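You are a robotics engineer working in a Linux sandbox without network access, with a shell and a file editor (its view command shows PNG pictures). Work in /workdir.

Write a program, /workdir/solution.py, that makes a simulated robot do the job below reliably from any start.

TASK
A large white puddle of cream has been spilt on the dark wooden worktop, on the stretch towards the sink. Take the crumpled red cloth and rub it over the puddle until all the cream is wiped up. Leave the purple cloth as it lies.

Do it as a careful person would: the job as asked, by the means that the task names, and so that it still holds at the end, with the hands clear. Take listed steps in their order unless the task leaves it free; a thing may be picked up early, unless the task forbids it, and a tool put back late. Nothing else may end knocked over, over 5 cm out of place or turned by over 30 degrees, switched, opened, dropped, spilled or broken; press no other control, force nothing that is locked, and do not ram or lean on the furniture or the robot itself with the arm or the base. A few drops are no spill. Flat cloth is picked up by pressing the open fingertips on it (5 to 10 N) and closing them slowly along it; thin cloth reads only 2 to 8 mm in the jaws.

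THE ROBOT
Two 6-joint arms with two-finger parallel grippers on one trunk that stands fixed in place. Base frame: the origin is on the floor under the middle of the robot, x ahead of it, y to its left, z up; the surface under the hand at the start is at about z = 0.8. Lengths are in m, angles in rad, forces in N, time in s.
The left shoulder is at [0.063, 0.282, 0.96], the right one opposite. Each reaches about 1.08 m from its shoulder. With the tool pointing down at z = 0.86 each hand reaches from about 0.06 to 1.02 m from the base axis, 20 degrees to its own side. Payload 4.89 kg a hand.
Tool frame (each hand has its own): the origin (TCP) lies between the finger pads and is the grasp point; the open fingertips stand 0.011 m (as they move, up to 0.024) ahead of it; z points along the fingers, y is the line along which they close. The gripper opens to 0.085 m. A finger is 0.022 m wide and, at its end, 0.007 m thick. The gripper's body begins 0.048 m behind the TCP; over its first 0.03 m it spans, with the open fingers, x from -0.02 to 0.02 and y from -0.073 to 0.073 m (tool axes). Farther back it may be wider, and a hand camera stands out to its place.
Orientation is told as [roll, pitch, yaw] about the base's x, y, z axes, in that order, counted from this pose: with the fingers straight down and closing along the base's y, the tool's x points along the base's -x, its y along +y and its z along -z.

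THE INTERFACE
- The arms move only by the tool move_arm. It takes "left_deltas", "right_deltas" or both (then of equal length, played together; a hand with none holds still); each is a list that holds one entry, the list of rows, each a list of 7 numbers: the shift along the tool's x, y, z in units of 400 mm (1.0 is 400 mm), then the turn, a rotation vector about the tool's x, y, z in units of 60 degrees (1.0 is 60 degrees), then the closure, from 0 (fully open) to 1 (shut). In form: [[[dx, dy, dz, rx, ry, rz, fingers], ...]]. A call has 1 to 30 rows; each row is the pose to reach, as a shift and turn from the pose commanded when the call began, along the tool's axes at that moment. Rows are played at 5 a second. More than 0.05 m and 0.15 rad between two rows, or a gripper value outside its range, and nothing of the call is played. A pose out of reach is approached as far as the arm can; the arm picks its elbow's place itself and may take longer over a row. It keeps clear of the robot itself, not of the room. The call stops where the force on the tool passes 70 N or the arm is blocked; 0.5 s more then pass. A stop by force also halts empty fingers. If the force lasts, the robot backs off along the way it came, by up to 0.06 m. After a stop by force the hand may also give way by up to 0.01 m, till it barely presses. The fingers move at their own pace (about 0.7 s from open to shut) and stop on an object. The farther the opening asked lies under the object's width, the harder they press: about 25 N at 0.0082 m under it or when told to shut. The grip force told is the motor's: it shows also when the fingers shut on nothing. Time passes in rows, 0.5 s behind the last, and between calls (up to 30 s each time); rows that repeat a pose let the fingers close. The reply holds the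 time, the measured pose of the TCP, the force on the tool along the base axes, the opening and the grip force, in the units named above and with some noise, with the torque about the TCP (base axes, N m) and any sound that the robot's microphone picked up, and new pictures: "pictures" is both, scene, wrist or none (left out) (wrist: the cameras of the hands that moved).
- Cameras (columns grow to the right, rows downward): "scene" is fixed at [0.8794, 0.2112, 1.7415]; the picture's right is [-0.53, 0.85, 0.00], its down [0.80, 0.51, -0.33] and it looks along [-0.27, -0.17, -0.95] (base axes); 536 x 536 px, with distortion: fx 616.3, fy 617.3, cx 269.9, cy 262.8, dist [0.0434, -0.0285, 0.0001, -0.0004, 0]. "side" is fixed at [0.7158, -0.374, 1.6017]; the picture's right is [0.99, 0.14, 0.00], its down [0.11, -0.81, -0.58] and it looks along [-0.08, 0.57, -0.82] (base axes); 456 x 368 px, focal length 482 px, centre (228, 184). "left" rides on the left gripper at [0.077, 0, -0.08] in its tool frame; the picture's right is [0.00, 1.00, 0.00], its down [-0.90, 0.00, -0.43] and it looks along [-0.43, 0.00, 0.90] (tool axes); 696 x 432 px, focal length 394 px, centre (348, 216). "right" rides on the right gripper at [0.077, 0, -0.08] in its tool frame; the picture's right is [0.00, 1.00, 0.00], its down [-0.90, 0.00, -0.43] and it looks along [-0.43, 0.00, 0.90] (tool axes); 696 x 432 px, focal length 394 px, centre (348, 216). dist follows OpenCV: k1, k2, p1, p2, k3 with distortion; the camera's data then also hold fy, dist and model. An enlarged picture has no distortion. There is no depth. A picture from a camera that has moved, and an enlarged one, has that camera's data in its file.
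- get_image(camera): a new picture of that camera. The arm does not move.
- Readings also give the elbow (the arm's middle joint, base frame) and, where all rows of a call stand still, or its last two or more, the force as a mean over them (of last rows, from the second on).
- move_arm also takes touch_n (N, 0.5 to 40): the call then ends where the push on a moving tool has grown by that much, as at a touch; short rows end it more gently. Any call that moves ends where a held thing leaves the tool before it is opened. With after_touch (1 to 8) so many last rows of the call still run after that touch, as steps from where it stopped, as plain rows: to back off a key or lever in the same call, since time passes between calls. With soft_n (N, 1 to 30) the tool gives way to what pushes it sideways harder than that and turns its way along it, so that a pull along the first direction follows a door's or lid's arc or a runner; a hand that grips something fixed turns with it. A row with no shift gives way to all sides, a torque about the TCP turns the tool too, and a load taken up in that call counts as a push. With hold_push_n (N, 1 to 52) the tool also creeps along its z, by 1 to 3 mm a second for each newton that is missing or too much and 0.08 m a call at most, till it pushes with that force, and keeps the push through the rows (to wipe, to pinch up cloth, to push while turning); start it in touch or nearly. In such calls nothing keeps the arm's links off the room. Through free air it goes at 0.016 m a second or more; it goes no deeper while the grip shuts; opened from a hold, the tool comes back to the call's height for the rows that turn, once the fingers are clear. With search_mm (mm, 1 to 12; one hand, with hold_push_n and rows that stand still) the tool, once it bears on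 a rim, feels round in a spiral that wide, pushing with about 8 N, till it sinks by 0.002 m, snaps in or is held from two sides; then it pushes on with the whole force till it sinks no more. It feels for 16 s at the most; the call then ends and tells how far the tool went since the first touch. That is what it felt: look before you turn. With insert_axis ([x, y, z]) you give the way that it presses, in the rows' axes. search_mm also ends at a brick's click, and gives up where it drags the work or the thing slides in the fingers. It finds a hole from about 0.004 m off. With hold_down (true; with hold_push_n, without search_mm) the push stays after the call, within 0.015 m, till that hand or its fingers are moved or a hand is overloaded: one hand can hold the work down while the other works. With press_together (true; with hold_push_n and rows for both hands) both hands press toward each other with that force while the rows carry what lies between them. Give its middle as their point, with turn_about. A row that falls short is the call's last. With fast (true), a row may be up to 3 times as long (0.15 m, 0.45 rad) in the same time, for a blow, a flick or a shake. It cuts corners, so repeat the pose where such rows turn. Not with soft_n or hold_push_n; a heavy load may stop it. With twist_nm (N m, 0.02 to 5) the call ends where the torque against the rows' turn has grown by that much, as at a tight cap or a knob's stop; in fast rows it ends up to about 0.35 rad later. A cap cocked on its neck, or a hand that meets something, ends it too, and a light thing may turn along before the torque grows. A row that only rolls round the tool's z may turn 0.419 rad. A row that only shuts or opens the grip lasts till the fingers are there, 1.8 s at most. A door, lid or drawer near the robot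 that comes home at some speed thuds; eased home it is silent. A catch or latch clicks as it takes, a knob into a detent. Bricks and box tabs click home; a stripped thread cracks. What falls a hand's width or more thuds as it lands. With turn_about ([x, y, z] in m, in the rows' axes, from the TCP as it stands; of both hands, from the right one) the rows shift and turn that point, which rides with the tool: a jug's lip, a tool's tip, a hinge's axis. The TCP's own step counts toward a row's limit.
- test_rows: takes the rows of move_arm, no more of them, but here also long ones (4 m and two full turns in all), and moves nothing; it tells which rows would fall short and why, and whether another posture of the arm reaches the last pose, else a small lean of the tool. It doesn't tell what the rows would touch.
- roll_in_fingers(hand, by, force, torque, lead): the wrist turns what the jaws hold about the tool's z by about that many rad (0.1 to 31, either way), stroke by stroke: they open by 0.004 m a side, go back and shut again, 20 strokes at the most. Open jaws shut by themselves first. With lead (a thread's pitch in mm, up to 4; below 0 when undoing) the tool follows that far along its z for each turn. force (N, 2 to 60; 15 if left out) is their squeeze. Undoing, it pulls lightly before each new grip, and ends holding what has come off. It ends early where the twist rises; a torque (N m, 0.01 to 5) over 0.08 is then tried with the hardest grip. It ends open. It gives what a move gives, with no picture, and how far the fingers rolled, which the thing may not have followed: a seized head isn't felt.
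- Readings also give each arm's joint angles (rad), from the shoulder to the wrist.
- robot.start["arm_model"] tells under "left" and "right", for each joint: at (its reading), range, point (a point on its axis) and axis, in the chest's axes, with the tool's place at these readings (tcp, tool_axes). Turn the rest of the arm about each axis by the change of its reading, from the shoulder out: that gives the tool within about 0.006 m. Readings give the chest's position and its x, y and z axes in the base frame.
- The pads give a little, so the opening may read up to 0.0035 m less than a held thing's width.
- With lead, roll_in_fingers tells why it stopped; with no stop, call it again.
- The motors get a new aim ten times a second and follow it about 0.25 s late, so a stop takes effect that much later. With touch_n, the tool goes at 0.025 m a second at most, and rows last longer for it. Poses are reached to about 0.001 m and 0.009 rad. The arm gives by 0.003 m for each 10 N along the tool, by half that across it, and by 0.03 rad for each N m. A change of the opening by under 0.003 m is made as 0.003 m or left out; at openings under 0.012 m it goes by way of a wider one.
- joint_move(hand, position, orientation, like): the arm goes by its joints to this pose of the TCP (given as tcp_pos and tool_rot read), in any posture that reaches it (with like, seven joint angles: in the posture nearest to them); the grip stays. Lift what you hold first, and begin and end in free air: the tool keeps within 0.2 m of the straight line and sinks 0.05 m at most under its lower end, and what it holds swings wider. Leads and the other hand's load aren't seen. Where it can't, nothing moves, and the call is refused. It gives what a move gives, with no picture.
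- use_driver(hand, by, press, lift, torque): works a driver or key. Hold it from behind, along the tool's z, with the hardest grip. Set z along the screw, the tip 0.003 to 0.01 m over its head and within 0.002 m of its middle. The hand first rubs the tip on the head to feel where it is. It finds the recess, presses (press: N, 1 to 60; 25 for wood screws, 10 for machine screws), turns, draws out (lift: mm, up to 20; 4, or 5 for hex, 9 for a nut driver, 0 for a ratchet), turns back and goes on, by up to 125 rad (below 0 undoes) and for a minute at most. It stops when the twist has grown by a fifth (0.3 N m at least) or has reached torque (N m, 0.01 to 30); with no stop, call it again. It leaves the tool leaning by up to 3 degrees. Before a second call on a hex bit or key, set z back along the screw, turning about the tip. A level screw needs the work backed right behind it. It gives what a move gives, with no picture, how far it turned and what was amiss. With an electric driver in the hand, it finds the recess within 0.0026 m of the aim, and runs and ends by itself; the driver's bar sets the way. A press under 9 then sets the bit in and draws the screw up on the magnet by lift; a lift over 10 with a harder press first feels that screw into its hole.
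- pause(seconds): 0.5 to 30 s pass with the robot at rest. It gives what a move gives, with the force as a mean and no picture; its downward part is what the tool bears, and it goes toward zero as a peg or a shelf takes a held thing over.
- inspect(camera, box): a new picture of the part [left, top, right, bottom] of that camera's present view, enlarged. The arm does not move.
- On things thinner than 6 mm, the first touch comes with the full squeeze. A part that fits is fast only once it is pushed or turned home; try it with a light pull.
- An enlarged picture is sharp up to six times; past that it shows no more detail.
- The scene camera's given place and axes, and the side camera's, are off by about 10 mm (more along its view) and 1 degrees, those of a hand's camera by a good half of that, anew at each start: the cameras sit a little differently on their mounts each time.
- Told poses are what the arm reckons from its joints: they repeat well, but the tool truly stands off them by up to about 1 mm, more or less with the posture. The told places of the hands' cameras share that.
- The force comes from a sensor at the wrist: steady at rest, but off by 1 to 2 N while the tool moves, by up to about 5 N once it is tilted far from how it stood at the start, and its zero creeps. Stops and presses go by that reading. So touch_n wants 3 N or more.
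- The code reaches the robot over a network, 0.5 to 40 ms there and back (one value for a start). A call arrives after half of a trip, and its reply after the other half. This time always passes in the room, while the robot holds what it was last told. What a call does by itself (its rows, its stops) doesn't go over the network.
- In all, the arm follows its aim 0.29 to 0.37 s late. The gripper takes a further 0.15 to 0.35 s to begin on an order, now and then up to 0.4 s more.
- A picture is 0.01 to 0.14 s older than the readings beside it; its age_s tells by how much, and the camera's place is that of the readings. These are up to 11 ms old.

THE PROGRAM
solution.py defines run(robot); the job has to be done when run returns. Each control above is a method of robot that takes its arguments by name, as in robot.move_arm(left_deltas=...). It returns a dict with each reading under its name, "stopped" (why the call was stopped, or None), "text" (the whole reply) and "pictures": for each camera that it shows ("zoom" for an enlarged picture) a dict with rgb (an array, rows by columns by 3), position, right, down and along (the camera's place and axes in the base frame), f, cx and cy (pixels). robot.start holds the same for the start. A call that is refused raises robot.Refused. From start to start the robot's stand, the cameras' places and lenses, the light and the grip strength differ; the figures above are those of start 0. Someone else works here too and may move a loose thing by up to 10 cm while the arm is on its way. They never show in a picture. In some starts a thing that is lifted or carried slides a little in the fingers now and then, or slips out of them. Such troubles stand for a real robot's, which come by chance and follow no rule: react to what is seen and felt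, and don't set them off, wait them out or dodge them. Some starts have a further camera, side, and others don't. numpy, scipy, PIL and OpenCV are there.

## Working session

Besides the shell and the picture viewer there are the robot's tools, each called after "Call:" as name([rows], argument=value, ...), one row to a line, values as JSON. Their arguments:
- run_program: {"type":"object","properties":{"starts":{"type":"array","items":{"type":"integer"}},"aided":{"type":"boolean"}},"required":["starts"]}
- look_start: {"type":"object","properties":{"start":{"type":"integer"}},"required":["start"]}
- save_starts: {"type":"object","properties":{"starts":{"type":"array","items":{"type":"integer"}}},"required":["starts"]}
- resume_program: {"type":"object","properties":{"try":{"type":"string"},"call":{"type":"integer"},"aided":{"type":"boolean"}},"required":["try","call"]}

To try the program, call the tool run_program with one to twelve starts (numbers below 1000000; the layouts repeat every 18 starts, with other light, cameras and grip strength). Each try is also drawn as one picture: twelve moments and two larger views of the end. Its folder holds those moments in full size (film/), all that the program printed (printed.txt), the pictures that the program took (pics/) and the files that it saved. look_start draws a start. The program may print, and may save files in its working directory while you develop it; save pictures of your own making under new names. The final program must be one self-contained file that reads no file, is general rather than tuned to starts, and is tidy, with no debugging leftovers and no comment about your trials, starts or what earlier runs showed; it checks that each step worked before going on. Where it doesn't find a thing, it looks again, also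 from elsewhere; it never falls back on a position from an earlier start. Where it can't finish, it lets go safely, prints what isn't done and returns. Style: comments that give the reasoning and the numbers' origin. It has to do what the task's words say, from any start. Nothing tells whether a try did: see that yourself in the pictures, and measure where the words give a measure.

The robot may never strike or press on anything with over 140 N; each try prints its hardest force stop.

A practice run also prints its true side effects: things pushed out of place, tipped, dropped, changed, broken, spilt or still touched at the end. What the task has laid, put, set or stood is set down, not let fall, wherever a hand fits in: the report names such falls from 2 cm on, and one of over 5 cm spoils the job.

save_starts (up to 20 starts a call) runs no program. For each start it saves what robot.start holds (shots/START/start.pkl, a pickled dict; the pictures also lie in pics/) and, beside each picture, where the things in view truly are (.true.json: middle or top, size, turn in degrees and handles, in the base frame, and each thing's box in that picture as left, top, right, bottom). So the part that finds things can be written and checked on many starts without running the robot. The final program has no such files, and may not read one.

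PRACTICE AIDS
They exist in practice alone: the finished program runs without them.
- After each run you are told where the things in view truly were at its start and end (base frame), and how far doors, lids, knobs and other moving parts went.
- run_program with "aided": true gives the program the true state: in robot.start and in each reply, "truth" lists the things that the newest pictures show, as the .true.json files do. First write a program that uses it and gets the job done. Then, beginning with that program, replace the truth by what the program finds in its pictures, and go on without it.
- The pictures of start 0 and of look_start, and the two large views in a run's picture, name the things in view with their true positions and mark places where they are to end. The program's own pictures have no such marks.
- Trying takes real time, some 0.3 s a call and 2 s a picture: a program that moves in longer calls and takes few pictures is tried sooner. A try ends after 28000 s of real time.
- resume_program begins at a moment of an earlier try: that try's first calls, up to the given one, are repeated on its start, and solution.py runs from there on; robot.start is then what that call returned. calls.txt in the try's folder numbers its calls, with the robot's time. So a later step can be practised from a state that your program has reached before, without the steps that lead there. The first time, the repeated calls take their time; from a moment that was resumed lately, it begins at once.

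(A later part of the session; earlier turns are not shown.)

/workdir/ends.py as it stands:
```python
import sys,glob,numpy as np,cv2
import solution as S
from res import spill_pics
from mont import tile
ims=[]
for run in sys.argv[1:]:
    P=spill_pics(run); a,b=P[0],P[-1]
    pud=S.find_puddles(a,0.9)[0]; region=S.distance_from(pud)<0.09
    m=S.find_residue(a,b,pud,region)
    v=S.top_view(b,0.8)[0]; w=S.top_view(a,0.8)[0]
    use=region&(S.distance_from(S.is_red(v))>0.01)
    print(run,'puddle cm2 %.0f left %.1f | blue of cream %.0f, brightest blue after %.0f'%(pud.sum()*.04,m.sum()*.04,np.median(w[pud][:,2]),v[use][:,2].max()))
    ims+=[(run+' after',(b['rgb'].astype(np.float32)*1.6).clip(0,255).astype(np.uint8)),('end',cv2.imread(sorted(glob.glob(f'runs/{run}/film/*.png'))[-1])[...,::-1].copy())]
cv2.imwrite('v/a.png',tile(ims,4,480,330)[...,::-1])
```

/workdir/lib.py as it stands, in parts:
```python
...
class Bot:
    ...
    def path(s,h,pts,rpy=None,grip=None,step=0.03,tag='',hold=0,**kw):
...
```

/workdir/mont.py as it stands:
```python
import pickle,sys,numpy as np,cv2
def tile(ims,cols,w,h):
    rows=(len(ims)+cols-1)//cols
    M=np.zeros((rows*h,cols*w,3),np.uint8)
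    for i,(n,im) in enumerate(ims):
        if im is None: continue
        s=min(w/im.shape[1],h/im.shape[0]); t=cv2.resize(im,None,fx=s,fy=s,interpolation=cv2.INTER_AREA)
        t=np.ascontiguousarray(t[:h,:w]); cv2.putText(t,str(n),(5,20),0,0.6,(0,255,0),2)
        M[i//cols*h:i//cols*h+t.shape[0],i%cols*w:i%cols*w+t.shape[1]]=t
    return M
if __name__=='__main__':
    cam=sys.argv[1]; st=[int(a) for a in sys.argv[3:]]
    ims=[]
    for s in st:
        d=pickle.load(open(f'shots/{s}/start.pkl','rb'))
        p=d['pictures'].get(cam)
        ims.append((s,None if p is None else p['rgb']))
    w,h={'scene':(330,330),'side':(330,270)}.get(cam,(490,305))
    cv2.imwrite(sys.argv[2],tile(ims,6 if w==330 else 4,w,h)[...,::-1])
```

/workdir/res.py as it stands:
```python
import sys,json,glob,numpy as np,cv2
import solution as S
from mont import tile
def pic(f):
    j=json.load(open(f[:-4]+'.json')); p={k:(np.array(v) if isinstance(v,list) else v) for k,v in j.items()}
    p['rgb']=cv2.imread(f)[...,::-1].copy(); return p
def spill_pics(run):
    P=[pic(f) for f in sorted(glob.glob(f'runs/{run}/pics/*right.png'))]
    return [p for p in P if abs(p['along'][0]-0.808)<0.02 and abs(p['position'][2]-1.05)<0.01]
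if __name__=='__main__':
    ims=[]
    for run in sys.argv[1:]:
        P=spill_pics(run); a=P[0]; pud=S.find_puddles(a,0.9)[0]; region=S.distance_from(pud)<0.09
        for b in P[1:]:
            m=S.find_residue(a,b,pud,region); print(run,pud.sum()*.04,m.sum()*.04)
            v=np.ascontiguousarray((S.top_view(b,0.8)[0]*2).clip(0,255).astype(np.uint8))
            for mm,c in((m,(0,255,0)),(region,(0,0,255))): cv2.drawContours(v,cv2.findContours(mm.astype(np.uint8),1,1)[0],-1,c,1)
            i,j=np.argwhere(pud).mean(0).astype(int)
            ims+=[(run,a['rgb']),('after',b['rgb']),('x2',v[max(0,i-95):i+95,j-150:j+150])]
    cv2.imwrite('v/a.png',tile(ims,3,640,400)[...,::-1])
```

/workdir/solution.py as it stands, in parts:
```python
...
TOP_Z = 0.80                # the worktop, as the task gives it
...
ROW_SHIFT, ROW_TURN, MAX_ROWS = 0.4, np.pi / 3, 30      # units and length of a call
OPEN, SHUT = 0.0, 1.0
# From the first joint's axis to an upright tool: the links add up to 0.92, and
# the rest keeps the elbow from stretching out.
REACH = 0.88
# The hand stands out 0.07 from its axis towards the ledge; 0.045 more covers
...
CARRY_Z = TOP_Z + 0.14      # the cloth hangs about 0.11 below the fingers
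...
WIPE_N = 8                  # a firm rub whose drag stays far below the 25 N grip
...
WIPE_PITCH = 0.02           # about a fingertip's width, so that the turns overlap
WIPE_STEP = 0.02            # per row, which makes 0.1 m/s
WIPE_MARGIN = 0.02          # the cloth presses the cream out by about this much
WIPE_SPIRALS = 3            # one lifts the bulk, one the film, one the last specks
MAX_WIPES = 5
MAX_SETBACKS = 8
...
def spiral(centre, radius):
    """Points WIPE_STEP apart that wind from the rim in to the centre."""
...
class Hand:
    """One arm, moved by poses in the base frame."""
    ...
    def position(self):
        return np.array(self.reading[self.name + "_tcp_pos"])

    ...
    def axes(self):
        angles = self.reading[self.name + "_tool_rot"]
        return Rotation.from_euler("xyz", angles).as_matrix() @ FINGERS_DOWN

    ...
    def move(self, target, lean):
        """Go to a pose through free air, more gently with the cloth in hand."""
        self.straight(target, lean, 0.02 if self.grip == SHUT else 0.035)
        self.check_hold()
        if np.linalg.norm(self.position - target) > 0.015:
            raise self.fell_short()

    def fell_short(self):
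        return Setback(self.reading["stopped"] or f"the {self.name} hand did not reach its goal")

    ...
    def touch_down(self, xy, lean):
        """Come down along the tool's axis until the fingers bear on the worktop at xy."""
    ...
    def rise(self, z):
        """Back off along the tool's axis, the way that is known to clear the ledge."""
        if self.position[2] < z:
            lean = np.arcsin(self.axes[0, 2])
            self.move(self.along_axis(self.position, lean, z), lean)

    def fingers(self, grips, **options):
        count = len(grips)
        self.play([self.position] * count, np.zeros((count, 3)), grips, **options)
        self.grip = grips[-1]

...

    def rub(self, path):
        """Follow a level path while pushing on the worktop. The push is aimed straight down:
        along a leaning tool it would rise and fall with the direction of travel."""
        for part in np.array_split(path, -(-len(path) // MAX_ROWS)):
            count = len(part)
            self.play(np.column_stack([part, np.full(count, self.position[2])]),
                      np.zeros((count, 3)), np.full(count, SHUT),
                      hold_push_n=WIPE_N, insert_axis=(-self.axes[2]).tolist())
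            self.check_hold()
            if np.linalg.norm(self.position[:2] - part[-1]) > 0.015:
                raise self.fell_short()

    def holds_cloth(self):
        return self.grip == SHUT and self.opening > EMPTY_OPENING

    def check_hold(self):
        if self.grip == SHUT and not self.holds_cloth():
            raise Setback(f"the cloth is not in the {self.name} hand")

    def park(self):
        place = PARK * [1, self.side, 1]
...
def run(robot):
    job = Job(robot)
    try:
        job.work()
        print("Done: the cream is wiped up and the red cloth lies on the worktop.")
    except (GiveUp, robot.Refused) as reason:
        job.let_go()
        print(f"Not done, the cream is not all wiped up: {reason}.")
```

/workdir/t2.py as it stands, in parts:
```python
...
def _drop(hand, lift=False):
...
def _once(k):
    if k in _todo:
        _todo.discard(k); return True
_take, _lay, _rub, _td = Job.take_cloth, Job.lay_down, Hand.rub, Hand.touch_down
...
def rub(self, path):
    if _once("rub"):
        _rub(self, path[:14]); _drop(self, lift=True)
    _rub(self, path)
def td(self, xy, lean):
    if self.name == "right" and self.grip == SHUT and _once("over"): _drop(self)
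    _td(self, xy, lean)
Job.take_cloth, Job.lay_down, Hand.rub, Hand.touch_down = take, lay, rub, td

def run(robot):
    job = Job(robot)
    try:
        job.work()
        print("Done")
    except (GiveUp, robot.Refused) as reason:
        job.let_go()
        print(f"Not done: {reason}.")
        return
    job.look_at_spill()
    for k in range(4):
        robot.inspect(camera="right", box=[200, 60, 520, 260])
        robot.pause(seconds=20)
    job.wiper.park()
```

Call:
resume_program(try="014_start108", call=108, aided=true)

```text
start 108: the program crashed; ended at 229 s after 18 calls; force stops 2, the hardest at 70 N; side effects: red cloth is still touched; picture: runs/016_start108/film.png
truly, at the start (base frame, m): red cleaning cloth middle [0.844, 0.259, 0.814], its own corners [[0.946, 0.286, 0.802], [0.865, 0.197, 0.805], [0.855, 0.196, 0.802], [0.941, 0.276, 0.802]], 29% lying open; purple cleaning cloth middle [0.743, 0.435, 0.815], its own corners [[0.83, 0.519, 0.81], [0.825, 0.367, 0.811], [0.824, 0.358, 0.802], [0.83, 0.518, 0.802]], 28% lying open
truly, at the end (base frame, m): red cleaning cloth middle [0.751, -0.173, 0.823], its own corners [[0.815, -0.125, 0.802], [0.79, -0.162, 0.832], [0.79, -0.171, 0.835], [0.826, -0.161, 0.802]], 12% lying open; purple cleaning cloth middle [0.743, 0.435, 0.815], its own corners [[0.83, 0.519, 0.81], [0.829, 0.35, 0.803], [0.827, 0.343, 0.802], [0.83, 0.518, 0.802]], 28% lying open; used white teacup middle [0.95, -0.55, 0.836], turned -130.0 degrees
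own loop
189.9 err [0. 0.] z 0.8273 [-0.1, 0.9, 6.7] 0.0212 
192.7 err [-0.      0.0013] z 0.8256 [-2.7, 2.2, 6.0] 0.0212 
195.5 err [ 0.001  -0.0018] z 0.8257 [2.9, -0.9, 4.8] 0.0212 
198.1 err [-0.0019  0.0014] z 0.8253 [-4.5, 1.1, 8.5] 0.0212 
200.7 err [0.0018 0.0009] z 0.8256 [2.2, 2.3, 6.8] 0.0212 
203.3 err [-0.0011  0.0011] z 0.8253 [-2.7, 4.2, 9.2] 0.0212 
205.9 err [ 0.0016 -0.0045] z 0.8255 [0.6, -4.0, 6.9] 0.0212 
208.5 err [-0.0017  0.0007] z 0.8253 [-3.4, -4.6, 9.9] 0.0212 
211.1 err [0.0021 0.0008] z 0.8253 [3.1, -0.2, 6.4] 0.0212 
213.7 err [-0.0029  0.0016] z 0.8254 [-4.2, 2.7, 8.8] 0.0212 
216.3 err [ 0.0033 -0.0021] z 0.8254 [4.6, -1.2, 8.0] 0.0212 
218.8 err [-0.0347 -0.0083] z 0.8266 [0.7, -0.8, 1.1] 0.0212 stopped in row 10 (right hand): the force on the tool passed its limit at 7
push, 8 rows
221.0 err [0.0004 0.0024] z 0.8252 [-0.8, 4.1, 8.0] 0.0212 
223.2 err [ 0.0001 -0.0024] z 0.8253 [-2.5, -1.6, 5.3] 0.0212 
225.4 err [0.002 0.001] z 0.8254 [4.1, 0.0, 7.6] 0.0212 
227.6 err [-0.0027 -0.    ] z 0.8253 [-4.4, -0.4, 9.0] 0.0212 
228.6 err [ 0.0205 -0.0872] z 0.8261 [0.8, -1.2, 1.8] 0.0212 stopped in row 3 (right hand): the force on the tool passed its limit at 70
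Traceback (most recent call last):
  File "solution.py", line 615, in run
    for part in np.array_split(both,14): go(part)
                                         ~~^^^^^^
  File "solution.py", line 609, in go
    h.play(np.column_stack([part,np.full(m,h.position[2])]),np.zeros((m,3)),np.ones(m),hold_push_n=n,insert_axis=(-h.axes[2]).tolist()); f(part[-1])
    ~~~~~~^^^^^^^^^^^^^^^^^^^^^^^^^^^^^^^^^^^^^^^^^^^^^^^^^^^^^^^^^^^^^^^^^^^^^^^^^^^^^^^^^^^^^^^^^^^^^^^^^^^^^^^^^^^^^^^^^^^^^^^^^^^^^
  File "solution.py", line 261, in play
    self.reading = self.robot.move_arm(**{self.name + "_deltas": [rows.tolist()]}, **options)
                   ~~~~~~~~~~~~~~~~~~~^^^^^^^^^^^^^^^^^^^^^^^^^^^^^^^^^^^^^^^^^^^^^^^^^^^^^^^
Refused: row 1 steps farther than a row can; nothing moved
```

```bash
cd /workdir && cp sol_v2.py solution.py; cat runs/016_start108/printed.txt
```

```text
own loop
189.9 err [0. 0.] z 0.8273 [-0.1, 0.9, 6.7] 0.0212 
192.7 err [-0.      0.0013] z 0.8256 [-2.7, 2.2, 6.0] 0.0212 
195.5 err [ 0.001  -0.0018] z 0.8257 [2.9, -0.9, 4.8] 0.0212 
198.1 err [-0.0019  0.0014] z 0.8253 [-4.5, 1.1, 8.5] 0.0212 
200.7 err [0.0018 0.0009] z 0.8256 [2.2, 2.3, 6.8] 0.0212 
203.3 err [-0.0011  0.0011] z 0.8253 [-2.7, 4.2, 9.2] 0.0212 
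205.9 err [ 0.0016 -0.0045] z 0.8255 [0.6, -4.0, 6.9] 0.0212 
208.5 err [-0.0017  0.0007] z 0.8253 [-3.4, -4.6, 9.9] 0.0212 
211.1 err [0.0021 0.0008] z 0.8253 [3.1, -0.2, 6.4] 0.0212 
213.7 err [-0.0029  0.0016] z 0.8254 [-4.2, 2.7, 8.8] 0.0212 
216.3 err [ 0.0033 -0.0021] z 0.8254 [4.6, -1.2, 8.0] 0.0212 
218.8 err [-0.0347 -0.0083] z 0.8266 [0.7, -0.8, 1.1] 0.0212 stopped in row 10 (right hand): the force on the tool passed its limit at 7
push, 8 rows
221.0 err [0.0004 0.0024] z 0.8252 [-0.8, 4.1, 8.0] 0.0212 
223.2 err [ 0.0001 -0.0024] z 0.8253 [-2.5, -1.6, 5.3] 0.0212 
225.4 err [0.002 0.001] z 0.8254 [4.1, 0.0, 7.6] 0.0212 
227.6 err [-0.0027 -0.    ] z 0.8253 [-4.4, -0.4, 9.0] 0.0212 
228.6 err [ 0.0205 -0.0872] z 0.8261 [0.8, -1.2, 1.8] 0.0212 stopped in row 3 (right hand): the force on the tool passed its limit at 70
Traceback (most recent call last):
  File "solution.py", line 615, in run
    for part in np.array_split(both,14): go(part)
                                         ~~^^^^^^
  File "solution.py", line 609, in go
    h.play(np.column_stack([part,np.full(m,h.position[2])]),np.zeros((m,3)),np.ones(m),hold_push_n=n,insert_axis=(-h.axes[2]).tolist()); f(part[-1])
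    ~~~~~~^^^^^^^^^^^^^^^^^^^^^^^^^^^^^^^^^^^^^^^^^^^^^^^^^^^^^^^^^^^^^^^^^^^^^^^^^^^^^^^^^^^^^^^^^^^^^^^^^^^^^^^^^^^^^^^^^^^^^^^^^^^^^
  File "solution.py", line 261, in play
    self.reading = self.robot.move_arm(**{self.name + "_deltas": [rows.tolist()]}, **options)
                   ~~~~~~~~~~~~~~~~~~~^^^^^^^^^^^^^^^^^^^^^^^^^^^^^^^^^^^^^^^^^^^^^^^^^^^^^^^
Refused: row 1 steps farther than a row can; nothing moved
```

```bash
cd /workdir && python3 - <<'EOF'
import numpy as np, solution as S
def show(tag,path,i):
    # the arm lags ~1.7 rows behind the row being played
    out=[]
    for k in (i-3,i-2,i-1):
        d=path[k+1]-path[k]; out.append('%s %4.0f°'%(path[k].round(3),np.degrees(np.arctan2(d[1],d[0]))))
    print(tag,' | '.join(out))
c=np.array([0.7376,-0.049-0.081]); inw=S.spiral(c,0.081); print(len(inw))
both=np.vstack([inw,inw[::-1]]); three=np.vstack([inw,inw[::-1],inw])
def idx(path,n,call,row): return sum(len(p) for p in np.array_split(path,n)[:call])+row-1
show('016 a',both,idx(both,11,10,10)); show('016 b',both,idx(both,14,4,3))
n=-(-len(three)//30)
for call,row in((1,20),(0,14),(0,17),(0,14),(1,20)): show('108  ',three,idx(three,n,call,row))
for call,row in((0,16),(0,17),(0,15),(0,15),(0,29)): show('101? ',three,idx(three,n,call,row))
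show('010  ',inw[::-1],20)
EOF
awk '{print $1,$2,$4}' runs/014_start101/calls.txt | sed -n '100,206p' | tr '\n' ';'
```

```text
56
016 a [ 0.684 -0.072]   38° | [ 0.7  -0.06]   24° | [ 0.718 -0.052]    9°
016 b [ 0.731 -0.181]    7° | [ 0.751 -0.178]   30° | [ 0.768 -0.169]   53°
108   [ 0.729 -0.161]    8° | [ 0.748 -0.158]   45° | [ 0.761 -0.145]   85°
108   [ 0.699 -0.192]  -21° | [ 0.718 -0.199]   -5° | [ 0.738 -0.201]   11°
108   [ 0.757 -0.197]   27° | [ 0.775 -0.188]   43° | [ 0.789 -0.175]   60°
108   [ 0.699 -0.192]  -21° | [ 0.718 -0.199]   -5° | [ 0.738 -0.201]   11°
108   [ 0.729 -0.161]    8° | [ 0.748 -0.158]   45° | [ 0.761 -0.145]   85°
101?  [ 0.738 -0.201]   11° | [ 0.757 -0.197]   27° | [ 0.775 -0.188]   43°
101?  [ 0.757 -0.197]   27° | [ 0.775 -0.188]   43° | [ 0.789 -0.175]   60°
101?  [ 0.718 -0.199]   -5° | [ 0.738 -0.201]   11° | [ 0.757 -0.197]   27°
101?  [ 0.718 -0.199]   -5° | [ 0.738 -0.201]   11° | [ 0.757 -0.197]   27°
101?  [ 0.694 -0.091] -118° | [ 0.684 -0.109]  -99° | [ 0.682 -0.128]  -78°
010   [ 0.751 -0.09 ]  -27° | [ 0.768 -0.099]  -53° | [ 0.78  -0.115]  -78°
100 187.8 move_arm;101 187.8 get_image;102 190.1 move_arm;103 191.6 move_arm;104 194.7 move_arm;105 194.7 get_image;106 201.2 move_arm;107 207.6 move_arm;108 214.1 move_arm;109 220.6 move_arm;110 224.3 move_arm;111 225.6 move_arm;112 228.5 move_arm;113 231.8 move_arm;114 233.3 move_arm;115 235.5 move_arm;116 235.6 get_image;117 237.9 move_arm;118 237.9 get_image;119 239.4 move_arm;120 243.1 move_arm;121 243.1 get_image;122 249.6 move_arm;123 251.5 move_arm;124 251.5 get_image;125 253.8 move_arm;126 255.3 move_arm;127 258.2 move_arm;128 258.2 get_image;129 264.7 move_arm;130 271.2 move_arm;131 277.6 move_arm;132 284.1 move_arm;133 287.8 move_arm;134 289.1 move_arm;135 292.1 move_arm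;136 295.2 move_arm;137 296.6 move_arm;138 298.9 move_arm;139 298.9 get_image;140 301.3 move_arm;141 301.3 get_image;142 302.9 move_arm;143 306.4 move_arm;144 306.4 get_image;145 313.3 move_arm;146 315.2 move_arm;147 315.2 get_image;148 317.5 move_arm;149 319.0 move_arm;150 322.0 move_arm;151 322.0 get_image;152 328.5 move_arm;153 335.0 move_arm;154 341.5 move_arm;155 347.9 move_arm;156 351.4 move_arm;157 352.6 move_arm;158 355.7 move_arm;159 358.9 move_arm;160 360.4 move_arm;161 362.9 move_arm;162 362.9 get_image;163 365.0 move_arm;164 365.1 get_image;165 366.6 move_arm;166 370.3 move_arm;167 370.3 get_image;168 376.2 move_arm;169 378.1 move_arm;170 378.1 get_image;171 380.4 move_arm;172 381.9 move_arm;173 385.0 move_arm;174 385.1 get_image;175 391.5 move_arm;176 398.0 move_arm;177 404.5 move_arm;178 411.0 move_arm;179 414.5 move_arm;180 415.8 move_arm;181 418.7 move_arm;182 422.0 move_arm;183 423.5 move_arm;184 425.8 move_arm;185 425.8 get_image;186 427.9 move_arm;187 427.9 get_image;188 429.4 move_arm;189 433.1 move_arm;190 433.1 get_image;191 438.8 move_arm;192 440.7 move_arm;193 440.7 get_image;194 443.0 move_arm;195 444.5 move_arm;196 447.6 move_arm;197 447.6 get_image;198 454.1 move_arm;199 460.6 move_arm;200 467.1 move_arm;201 473.4 move_arm;202 474.7 move_arm;203 477.7 move_arm;204 481.0 move_arm;205 482.5 move_arm;206 485.2 move_arm;
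```

```bash
cd /workdir && python3 - <<'EOF'
s=open('sol_v2.py').read()
def rep(a,b):
    global s
    assert s.count(a)==1,a
    s=s.replace(a,b)
rep('''OPEN, SHUT = 0.0, 1.0
''','''OPEN, SHUT = 0.0, 1.0
GIVE = 0.0003               # the arm yields by 0.003 for each 10 N along the tool
TIP_CORNER = np.array([0.011, 0.0, 0.024])      # of a shut fingertip, in the tool frame
''')
rep('''WIPE_STEP = 0.02            # per row, which makes 0.1 m/s
''','''WIPE_STEP = 0.02            # per row, which makes 0.1 m/s
WIPE_ROWS = 10              # the push is set anew every 2 s
TIP_GAP = 0.003             # over the 0.002 that the hand may err by, under a fold of cloth
''')
a=s.index('    def rub(self, path):'); b=s.index('    def holds_cloth(self):')
s=s[:a]+'''    def rub(self, path):
        """Follow a level path while pushing the cloth on the worktop.

        The push comes from aiming below the present height by what the arm gives. That aim
        keeps the fingertips off the wood: if no cloth lies under them, they would catch
        there and jam as soon as the hand moves away from its shoulder."""
        lowest = TOP_Z + TIP_GAP + np.abs(self.axes[2]) @ TIP_CORNER
        self.fingers([SHUT] * 5, hold_push_n=WIPE_N)    # packs the folds down first
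        for part in np.array_split(path, -(-len(path) // WIPE_ROWS)):
            aim = max(self.position[2] - GIVE * WIPE_N, lowest)
            # Rows count from the last aim, which lies below the hand by its present give.
            z = aim + GIVE * self.reading[self.name + "_ft_force"][2]
            count = len(part)
            self.play(np.column_stack([part, np.full(count, z)]), np.zeros((count, 3)),
                      np.full(count, SHUT))
            self.check_hold()
            if np.linalg.norm(self.position[:2] - part[-1]) > 0.015:
                raise self.fell_short()

'''+s[b:]
rep('''print(f"Not done, the cream is not all wiped up: {reason}.")''','''print(f"Not done, cream may be left on the worktop: {reason}.")''')
open('sol_v3.py','w').write(s)
EOF
cat > tlog.py <<'EOF'


# ---- practice harness: logs the rub ----
_rub0, _play0 = Hand.rub, Hand.play
def _rublog(self, path):
    log = []
    def play(h, *a, **k):
        _play0(h, *a, **k)
        log.append("%.0f/%.0f" % (1000 * (h.position[2] - 0.8245), h.reading[h.name + "_ft_force"][2]))
    Hand.play = play
    try:
        _rub0(self, path)
    finally:
        Hand.play = _play0
        print("   rub mm/N:", " ".join(log))
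Hand.rub = _rublog
EOF
cat sol_v3.py tlog.py > solution.py; python3 -c "import solution"
```

```text
(no output)
```

Call:
run_program(starts=[101,107,109,102], aided=true)

```text
start 101: the program ran to its end; ended at 132 s after 73 calls; force stops 0; side effects: none; picture: runs/017_start101/film.png
truly, at the start (base frame, m): red cleaning cloth middle [0.844, 0.209, 0.814], its own corners [[0.946, 0.236, 0.802], [0.865, 0.147, 0.805], [0.855, 0.146, 0.802], [0.941, 0.226, 0.802]], 29% lying open; purple cleaning cloth middle [0.743, 0.385, 0.815], its own corners [[0.83, 0.469, 0.81], [0.825, 0.317, 0.811], [0.824, 0.308, 0.802], [0.83, 0.468, 0.802]], 28% lying open
truly, at the end (base frame, m): red cleaning cloth middle [0.707, 0.071, 0.824], its own corners [[0.725, 0.125, 0.802], [0.735, 0.041, 0.802], [0.717, 0.066, 0.802], [0.719, 0.101, 0.806]], 16% lying open; purple cleaning cloth middle [0.743, 0.385, 0.815], its own corners [[0.83, 0.469, 0.81], [0.831, 0.299, 0.803], [0.827, 0.295, 0.802], [0.83, 0.468, 0.802]], 28% lying open
The left hand holds the cloth, 14 mm thick.
The right hand holds the cloth, 17 mm thick.
   rub mm/N: 12/7 12/7 11/6 10/7 10/6 10/8 10/8 10/6 10/8 10/9 10/9 10/8 10/8 10/9 10/7 10/8 10/8 10/9 10/8
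Cream left to be seen: 0.0 cm2.
Done: the cream is wiped up and the red cloth lies on the worktop.

start 107: the program ran to its end; ended at 131 s after 70 calls; force stops 0; side effects: none; picture: runs/017_start107/film.png
truly, at the start (base frame, m): red cleaning cloth middle [0.844, 0.209, 0.814], its own corners [[0.946, 0.236, 0.802], [0.865, 0.147, 0.805], [0.855, 0.146, 0.802], [0.941, 0.226, 0.802]], 29% lying open; purple cleaning cloth middle [0.743, 0.385, 0.815], its own corners [[0.83, 0.469, 0.81], [0.825, 0.317, 0.811], [0.824, 0.308, 0.802], [0.83, 0.468, 0.802]], 28% lying open
truly, at the end (base frame, m): red cleaning cloth middle [0.694, 0.058, 0.823], its own corners [[0.716, 0.096, 0.802], [0.71, -0.003, 0.809], [0.699, 0.059, 0.802], [0.739, 0.089, 0.802]], 15% lying open; purple cleaning cloth middle [0.743, 0.385, 0.815], its own corners [[0.83, 0.469, 0.81], [0.829, 0.305, 0.805], [0.827, 0.296, 0.802], [0.83, 0.468, 0.802]], 28% lying open
The left hand holds the cloth, 13 mm thick.
The right hand holds the cloth, 18 mm thick.
   rub mm/N: 12/6 11/9 12/7 11/9 12/7 11/8 11/7 11/8 11/9 11/9 11/8 11/10 11/9 11/9 11/8 11/8 11/9 11/7
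Cream left to be seen: 0.0 cm2.
Done: the cream is wiped up and the red cloth lies on the worktop.

start 109: the program ran to its end; ended at 130 s after 71 calls; force stops 0; side effects: none; picture: runs/017_start109/film.png
truly, at the start (base frame, m): red cleaning cloth middle [0.794, 0.159, 0.814], its own corners [[0.896, 0.187, 0.802], [0.815, 0.097, 0.805], [0.805, 0.096, 0.802], [0.891, 0.176, 0.802]], 29% lying open; purple cleaning cloth middle [0.693, 0.335, 0.815], its own corners [[0.78, 0.419, 0.81], [0.775, 0.267, 0.811], [0.773, 0.258, 0.802], [0.78, 0.418, 0.802]], 28% lying open
truly, at the end (base frame, m): red cleaning cloth middle [0.748, 0.015, 0.825], its own corners [[0.766, 0.062, 0.802], [0.77, -0.034, 0.802], [0.795, -0.018, 0.802], [0.77, 0.039, 0.802]], 14% lying open; purple cleaning cloth middle [0.693, 0.335, 0.815], its own corners [[0.78, 0.419, 0.81], [0.779, 0.253, 0.802], [0.777, 0.245, 0.802], [0.78, 0.418, 0.802]], 28% lying open
The left hand holds the cloth, 14 mm thick.
The right hand holds the cloth, 16 mm thick.
   rub mm/N: 11/8 12/5 11/8 11/7 10/8 11/7 10/10 11/6 10/9 10/9 10/9 10/7 11/7 10/8 11/7 10/7 10/8 10/8 10/8
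Cream left to be seen: 0.0 cm2.
Done: the cream is wiped up and the red cloth lies on the worktop.

start 102: the program ran to its end; ended at 133 s after 75 calls; force stops 0; side effects: none; picture: runs/017_start102/film.png
truly, at the start (base frame, m): red cleaning cloth middle [0.844, 0.209, 0.814], its own corners [[0.946, 0.236, 0.802], [0.865, 0.147, 0.805], [0.855, 0.146, 0.802], [0.941, 0.226, 0.802]], 29% lying open; purple cleaning cloth middle [0.743, 0.385, 0.815], its own corners [[0.83, 0.469, 0.81], [0.825, 0.317, 0.811], [0.824, 0.308, 0.802], [0.83, 0.468, 0.802]], 28% lying open
truly, at the end (base frame, m): red cleaning cloth middle [0.69, 0.068, 0.823], its own corners [[0.702, 0.123, 0.802], [0.714, 0.007, 0.802], [0.703, 0.046, 0.802], [0.736, 0.103, 0.802]], 16% lying open; purple cleaning cloth middle [0.743, 0.385, 0.815], its own corners [[0.83, 0.469, 0.81], [0.829, 0.298, 0.802], [0.827, 0.291, 0.802], [0.83, 0.468, 0.802]], 28% lying open
The left hand holds the cloth, 13 mm thick.
The right hand holds the cloth, 13 mm thick.
   rub mm/N: 10/8 10/8 10/6 9/6 9/8 9/7 8/10 9/6 9/7 8/10 9/7 9/9 9/8 9/8 9/7 9/7 9/8 9/9 9/8
Cream left to be seen: 0.0 cm2.
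Done: the cream is wiped up and the red cloth lies on the worktop.
```

```bash
cd /workdir && python3 - <<'EOF'
s=open('t2.py').read()
s=s[:s.index('def run(robot):')]
s=s.replace('''        _rub(self, path[:14]); _drop(self, lift=True)
''','''        if path[0][1] > -0.075:      # roll the cloth up on dry wood, beside the puddle
            self.rise(CARRY_Z); path = path + [0, 0.24]
            self.move([*path[0], CARRY_Z], 0.12); self.touch_down(path[0], 0.12)
        _rub(self, path[:14]); _drop(self, lift=True)
''').replace('''    if self.name == "right" and self.grip == SHUT and _once("over"): _drop(self)''',
'''    if self.name == "right" and self.grip == SHUT and _once("over"):
        if xy[1] > -0.075: self.move([xy[0], xy[1] + 0.15, CARRY_Z], lean)
        _drop(self)''')
open('t4.py','w').write(s)
EOF
cat sol_v3.py tlog.py t4.py > solution.py; python3 -c "import solution"
```

```text
(no output)
```

Call:
run_program(starts=[101,108,111,109], aided=true)

```text
start 101: the program ran to its end; ended at 261 s after 136 calls; force stops 0; side effects: none; picture: runs/018_start101/film.png
truly, at the start (base frame, m): red cleaning cloth middle [0.844, 0.209, 0.814], its own corners [[0.946, 0.236, 0.802], [0.865, 0.147, 0.805], [0.855, 0.146, 0.802], [0.941, 0.226, 0.802]], 29% lying open; purple cleaning cloth middle [0.743, 0.385, 0.815], its own corners [[0.83, 0.469, 0.81], [0.825, 0.317, 0.811], [0.824, 0.308, 0.802], [0.83, 0.468, 0.802]], 28% lying open
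truly, at the end (base frame, m): red cleaning cloth middle [0.698, 0.067, 0.823], its own corners [[0.747, 0.048, 0.802], [0.709, 0.071, 0.805], [0.742, 0.037, 0.817], [0.754, 0.033, 0.812]], 13% lying open; purple cleaning cloth middle [0.743, 0.385, 0.815], its own corners [[0.83, 0.469, 0.81], [0.83, 0.298, 0.804], [0.827, 0.294, 0.802], [0.83, 0.468, 0.802]], 29% lying open
The left hand holds the cloth, 14 mm thick.
   [harness] dropping from left [0.807 0.208 0.936] t 23.5
Trying again: the cloth is not in the left hand.
The left hand holds the cloth, 24 mm thick.
   [harness] dropping from left [0.748 0.136 0.94 ] t 52.7
Trying again: the cloth is not in the left hand.
The right hand holds the cloth, 19 mm thick.
   [harness] dropping from right [ 0.732 -0.096  0.938] t 86.2
Trying again: the cloth is not in the right hand.
The right hand holds the cloth, 20 mm thick.
   rub mm/N: 14/7 13/5 12/6
   [harness] dropping from right [ 0.745 -0.251  0.837] t 124.8
Trying again: the cloth is not in the right hand.
The right hand holds the cloth, 21 mm thick.
   rub mm/N: 7/6 6/7 6/5 5/7 5/7 5/8 5/7 5/7 5/8 5/9 5/7 5/6 5/7 5/8 5/6 5/7 5/6 5/7 5/6
   [harness] dropping from right [ 0.727 -0.176  0.936] t 212.5
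Trying again: the cloth is not in the right hand.
The right hand holds the cloth, 22 mm thick.
Cream left to be seen: 0.0 cm2.
Done: the cream is wiped up and the red cloth lies on the worktop.

start 108: the program ran to its end; ended at 323 s after 160 calls; force stops 0; side effects: none; picture: runs/018_start108/film.png
truly, at the start (base frame, m): red cleaning cloth middle [0.844, 0.259, 0.814], its own corners [[0.946, 0.286, 0.802], [0.865, 0.197, 0.805], [0.855, 0.196, 0.802], [0.941, 0.276, 0.802]], 29% lying open; purple cleaning cloth middle [0.743, 0.435, 0.815], its own corners [[0.83, 0.519, 0.81], [0.825, 0.367, 0.811], [0.824, 0.358, 0.802], [0.83, 0.518, 0.802]], 28% lying open
truly, at the end (base frame, m): red cleaning cloth middle [0.69, 0.12, 0.823], its own corners [[0.78, 0.158, 0.802], [0.72, 0.131, 0.813], [0.717, 0.131, 0.822], [0.757, 0.131, 0.802]], 14% lying open; purple cleaning cloth middle [0.743, 0.435, 0.815], its own corners [[0.83, 0.519, 0.81], [0.829, 0.349, 0.803], [0.826, 0.342, 0.802], [0.83, 0.518, 0.802]], 28% lying open
The left hand holds the cloth, 11 mm thick.
   [harness] dropping from left [0.797 0.268 0.936] t 23.8
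Trying again: the cloth is not in the left hand.
The left hand holds the cloth, 16 mm thick.
   [harness] dropping from left [0.745 0.196 0.94 ] t 73.7
Trying again: the cloth is not in the left hand.
The left hand holds the cloth, 24 mm thick.
The right hand holds the cloth, 24 mm thick.
   [harness] dropping from right [0.736 0.101 0.94 ] t 135.4
Trying again: the cloth is not in the right hand.
The right hand holds the cloth, 22 mm thick.
   rub mm/N: 10/8 10/8 10/8
   [harness] dropping from right [0.751 0.038 0.834] t 186.9
Trying again: the cloth is not in the right hand.
The right hand holds the cloth, 22 mm thick.
   rub mm/N: 3/8 3/2 3/2 4/2 4/2 4/0 4/1 4/0 4/1 3/2 4/-0 3/2 4/-0 3/1 4/-0 4/1 4/1 3/0 4/-0
   [harness] dropping from right [ 0.723 -0.129  0.94 ] t 273.2
Trying again: the cloth is not in the right hand.
The right hand holds the cloth, 22 mm thick.
Cream left to be seen: 0.0 cm2.
Done: the cream is wiped up and the red cloth lies on the worktop.

start 111: the program ran to its end; ended at 309 s after 156 calls; force stops 0; side effects: none; picture: runs/018_start111/film.png
truly, at the start (base frame, m): red cleaning cloth middle [0.844, 0.259, 0.814], its own corners [[0.946, 0.286, 0.802], [0.865, 0.197, 0.805], [0.855, 0.196, 0.802], [0.941, 0.276, 0.802]], 29% lying open; purple cleaning cloth middle [0.743, 0.435, 0.815], its own corners [[0.83, 0.519, 0.81], [0.825, 0.367, 0.811], [0.824, 0.358, 0.802], [0.83, 0.518, 0.802]], 28% lying open
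truly, at the end (base frame, m): red cleaning cloth middle [0.692, 0.113, 0.823], its own corners [[0.692, 0.115, 0.817], [0.733, 0.1, 0.809], [0.691, 0.105, 0.815], [0.766, 0.087, 0.802]], 15% lying open; purple cleaning cloth middle [0.743, 0.435, 0.815], its own corners [[0.83, 0.519, 0.81], [0.831, 0.348, 0.802], [0.827, 0.344, 0.802], [0.83, 0.518, 0.802]], 28% lying open
The left hand holds the cloth, 13 mm thick.
   [harness] dropping from left [0.811 0.261 0.937] t 24.2
Trying again: the cloth is not in the left hand.
The left hand holds the cloth, 21 mm thick.
   [harness] dropping from left [0.749 0.19  0.94 ] t 53.7
Trying again: the cloth is not in the left hand.
The left hand holds the cloth, 20 mm thick.
The right hand holds the cloth, 20 mm thick.
   [harness] dropping from right [0.739 0.098 0.941] t 118.8
Trying again: the cloth is not in the right hand.
The right hand holds the cloth, 20 mm thick.
   rub mm/N: 10/8 10/7 10/8
   [harness] dropping from right [0.76  0.04  0.834] t 169.7
Trying again: the cloth is not in the right hand.
The right hand holds the cloth, 18 mm thick.
   rub mm/N: 2/7 3/4 4/1 3/2 4/2 3/2 4/1 3/1 3/2 4/2 3/2 3/2 4/1 3/2 3/1 3/2 3/2 3/2
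   [harness] dropping from right [ 0.736 -0.132  0.94 ] t 257.6
Trying again: the cloth is not in the right hand.
The right hand holds the cloth, 21 mm thick.
Cream left to be seen: 0.0 cm2.
Done: the cream is wiped up and the red cloth lies on the worktop.

start 109: the program ran to its end; ended at 257 s after 133 calls; force stops 0; side effects: none; picture: runs/018_start109/film.png
truly, at the start (base frame, m): red cleaning cloth middle [0.794, 0.159, 0.814], its own corners [[0.896, 0.187, 0.802], [0.815, 0.097, 0.805], [0.805, 0.096, 0.802], [0.891, 0.176, 0.802]], 29% lying open; purple cleaning cloth middle [0.693, 0.335, 0.815], its own corners [[0.78, 0.419, 0.81], [0.775, 0.267, 0.811], [0.773, 0.258, 0.802], [0.78, 0.418, 0.802]], 28% lying open
truly, at the end (base frame, m): red cleaning cloth middle [0.742, 0.017, 0.822], its own corners [[0.777, 0.015, 0.813], [0.76, -0.029, 0.807], [0.756, -0.019, 0.805], [0.807, -0.011, 0.802]], 17% lying open; purple cleaning cloth middle [0.693, 0.335, 0.815], its own corners [[0.78, 0.419, 0.81], [0.778, 0.257, 0.805], [0.777, 0.247, 0.802], [0.78, 0.418, 0.802]], 28% lying open
The left hand holds the cloth, 14 mm thick.
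   [harness] dropping from left [0.756 0.152 0.937] t 22.5
Trying again: the cloth is not in the left hand.
The left hand holds the cloth, 16 mm thick.
   [harness] dropping from left [0.745 0.08  0.94 ] t 52.5
Trying again: the cloth is not in the left hand.
The right hand holds the cloth, 17 mm thick.
   [harness] dropping from right [ 0.686 -0.148  0.939] t 86.5
Trying again: the cloth is not in the right hand.
The right hand holds the cloth, 17 mm thick.
   rub mm/N: 13/6 12/4 11/7
   [harness] dropping from right [ 0.702 -0.3    0.836] t 123.7
Trying again: the cloth is not in the right hand.
The right hand holds the cloth, 18 mm thick.
   rub mm/N: 0/8 2/-0 3/0 3/-0 3/-0 3/0 3/-0 3/0 3/-0 3/-0 3/-0 3/-0 4/-1 3/-0 3/-0 3/-1 3/-0 3/-1 3/-0
   [harness] dropping from right [ 0.679 -0.229  0.941] t 209.2
Trying again: the cloth is not in the right hand.
The right hand holds the cloth, 18 mm thick.
Cream left to be seen: 0.0 cm2.
Done: the cream is wiped up and the red cloth lies on the worktop.
```

```bash
cd /workdir && cp sol_v3.py solution.py; python3 ends.py $(ls runs | grep -E '^01[78]'); sed -n 25,60p runs/018_start108/calls.txt | awk '{print $1,$2,$4}' | tr '\n' ';'
```

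```text
017_start101 puddle cm2 93 left 0.0 | blue of cream 239, brightest blue after 81
017_start102 puddle cm2 89 left 0.0 | blue of cream 254, brightest blue after 56
017_start107 puddle cm2 90 left 0.0 | blue of cream 242, brightest blue after 64
017_start109 puddle cm2 90 left 0.0 | blue of cream 214, brightest blue after 63
018_start101 puddle cm2 93 left 0.0 | blue of cream 239, brightest blue after 78
018_start108 puddle cm2 91 left 0.0 | blue of cream 249, brightest blue after 54
018_start109 puddle cm2 91 left 0.0 | blue of cream 214, brightest blue after 68
018_start111 puddle cm2 85 left 0.0 | blue of cream 238, brightest blue after 60
25 40.0 move_arm;26 40.0 get_image;27 41.4 move_arm;28 44.7 move_arm;29 44.8 get_image;30 70.0 move_arm;31 72.0 move_arm;32 72.0 get_image;33 72.0 get_image;34 72.0 get_image;35 73.7 move_arm;36 76.3 move_arm;37 78.9 move_arm;38 82.7 move_arm;39 85.1 move_arm;40 85.1 get_image;41 87.3 move_arm;42 87.3 get_image;43 88.7 move_arm;44 91.9 move_arm;45 91.9 get_image;46 98.1 move_arm;47 99.9 move_arm;48 99.9 get_image;49 99.9 get_image;50 100.0 get_image;51 100.8 move_arm;52 102.4 move_arm;53 103.8 move_arm;54 106.4 move_arm;55 109.8 move_arm;56 111.4 move_arm;57 111.4 get_image;58 113.9 move_arm;59 113.9 get_image;60 117.7 move_arm;
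```

View /workdir/v/a.png

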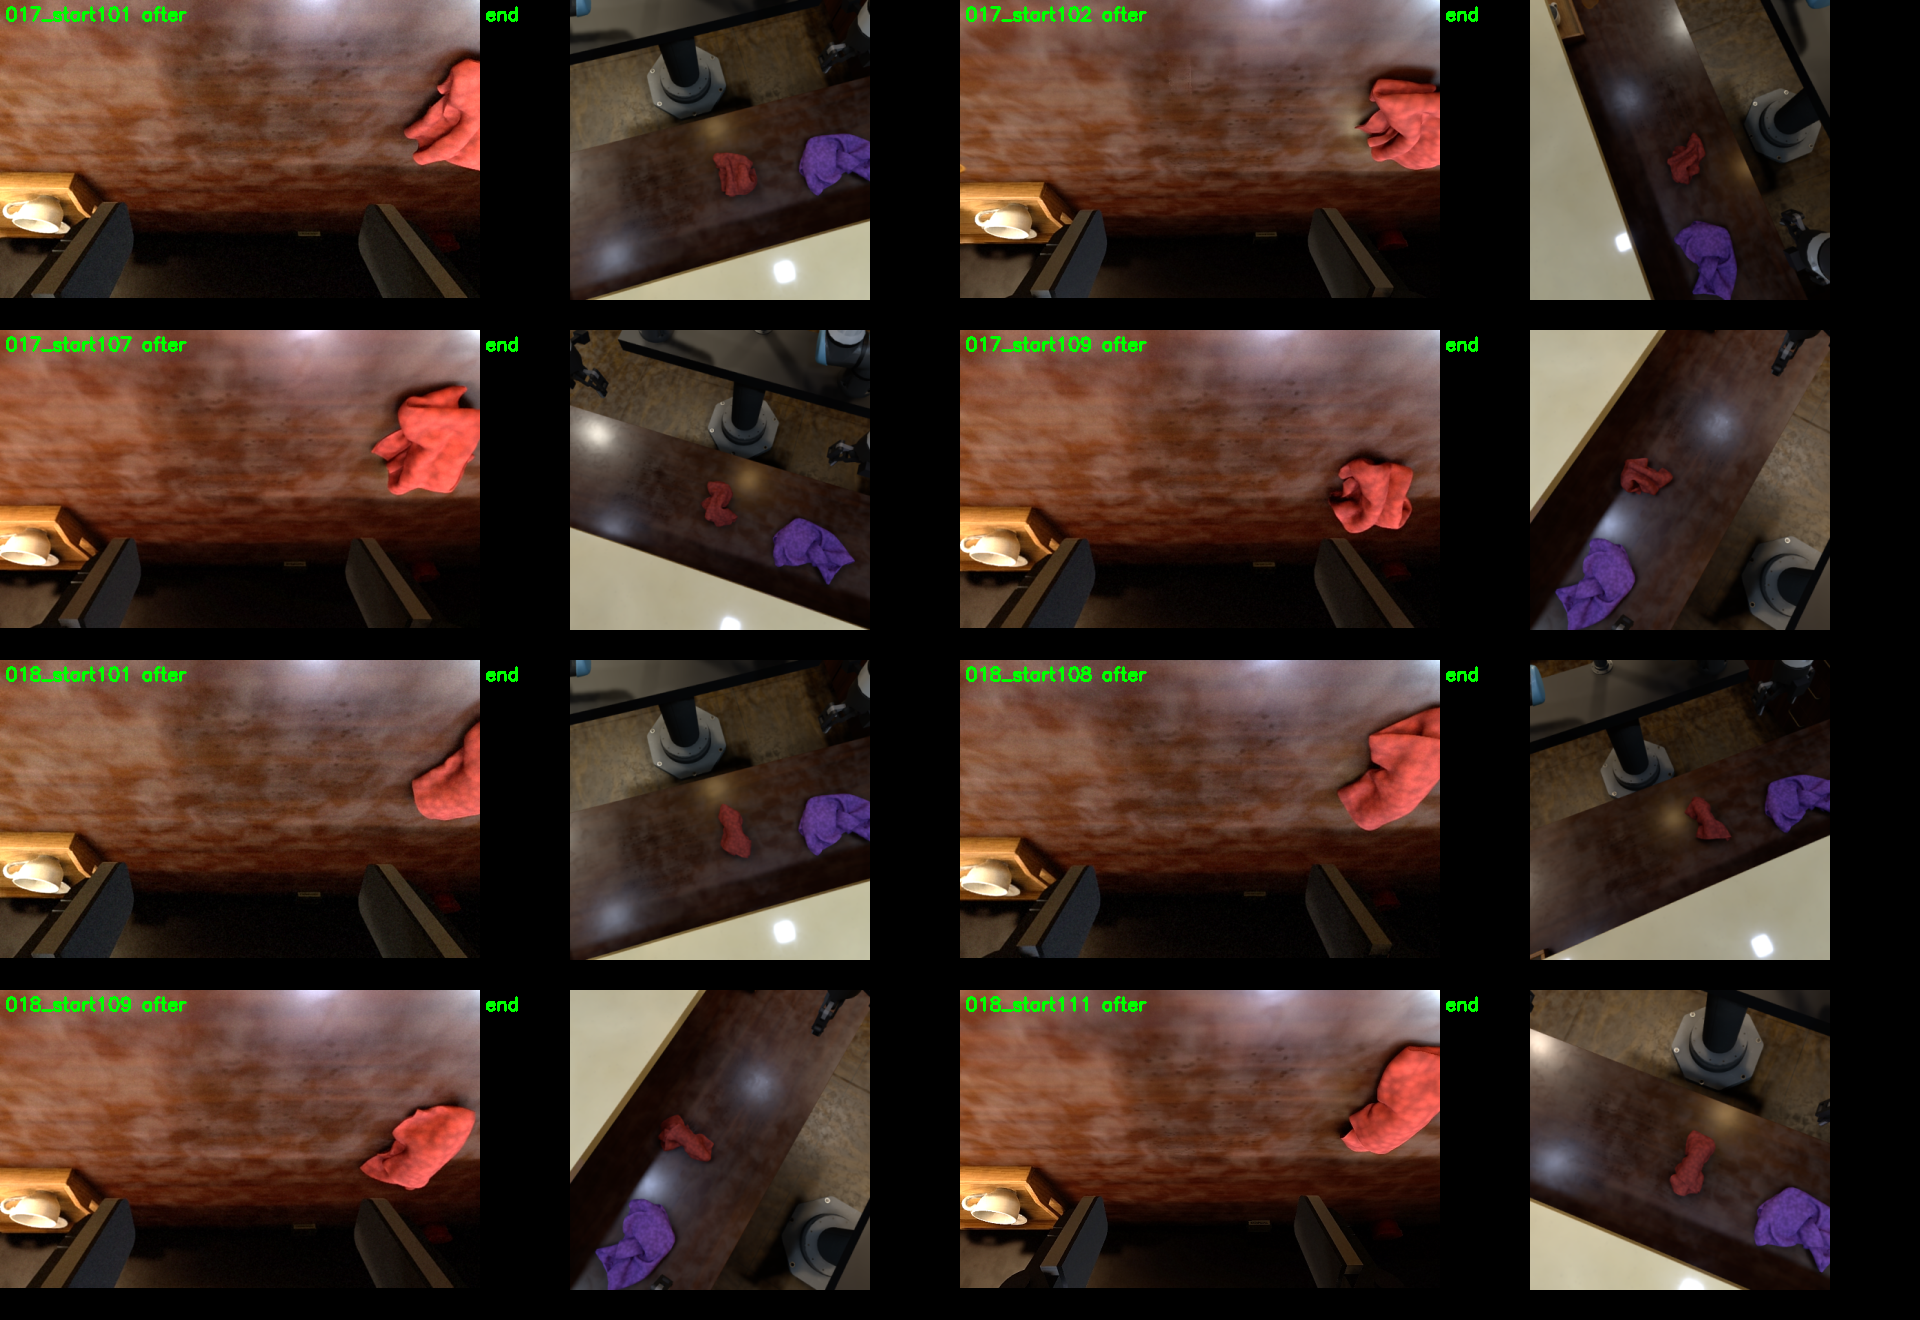

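```bash
cd /workdir && python3 - <<'EOF'
import numpy as np,cv2,glob
from res import spill_pics,pic
from mont import tile
P=spill_pics('017_start102'); Q=spill_pics('012_start102')
def crop(p): return cv2.resize((p['rgb'][50:200,250:470].astype(np.float32)*2.2).clip(0,255).astype(np.uint8),None,fx=4,fy=4,interpolation=cv2.INTER_CUBIC)
cv2.imwrite('v/b.png',tile([('before',crop(P[0])),('after',crop(P[-1])),('earlier try, after',crop(Q[-1])),('film',cv2.imread('runs/017_start102/film.png')[600:,640:,::-1].copy())],2,880,600)[...,::-1])
EOF
```

```text
(no output)
```

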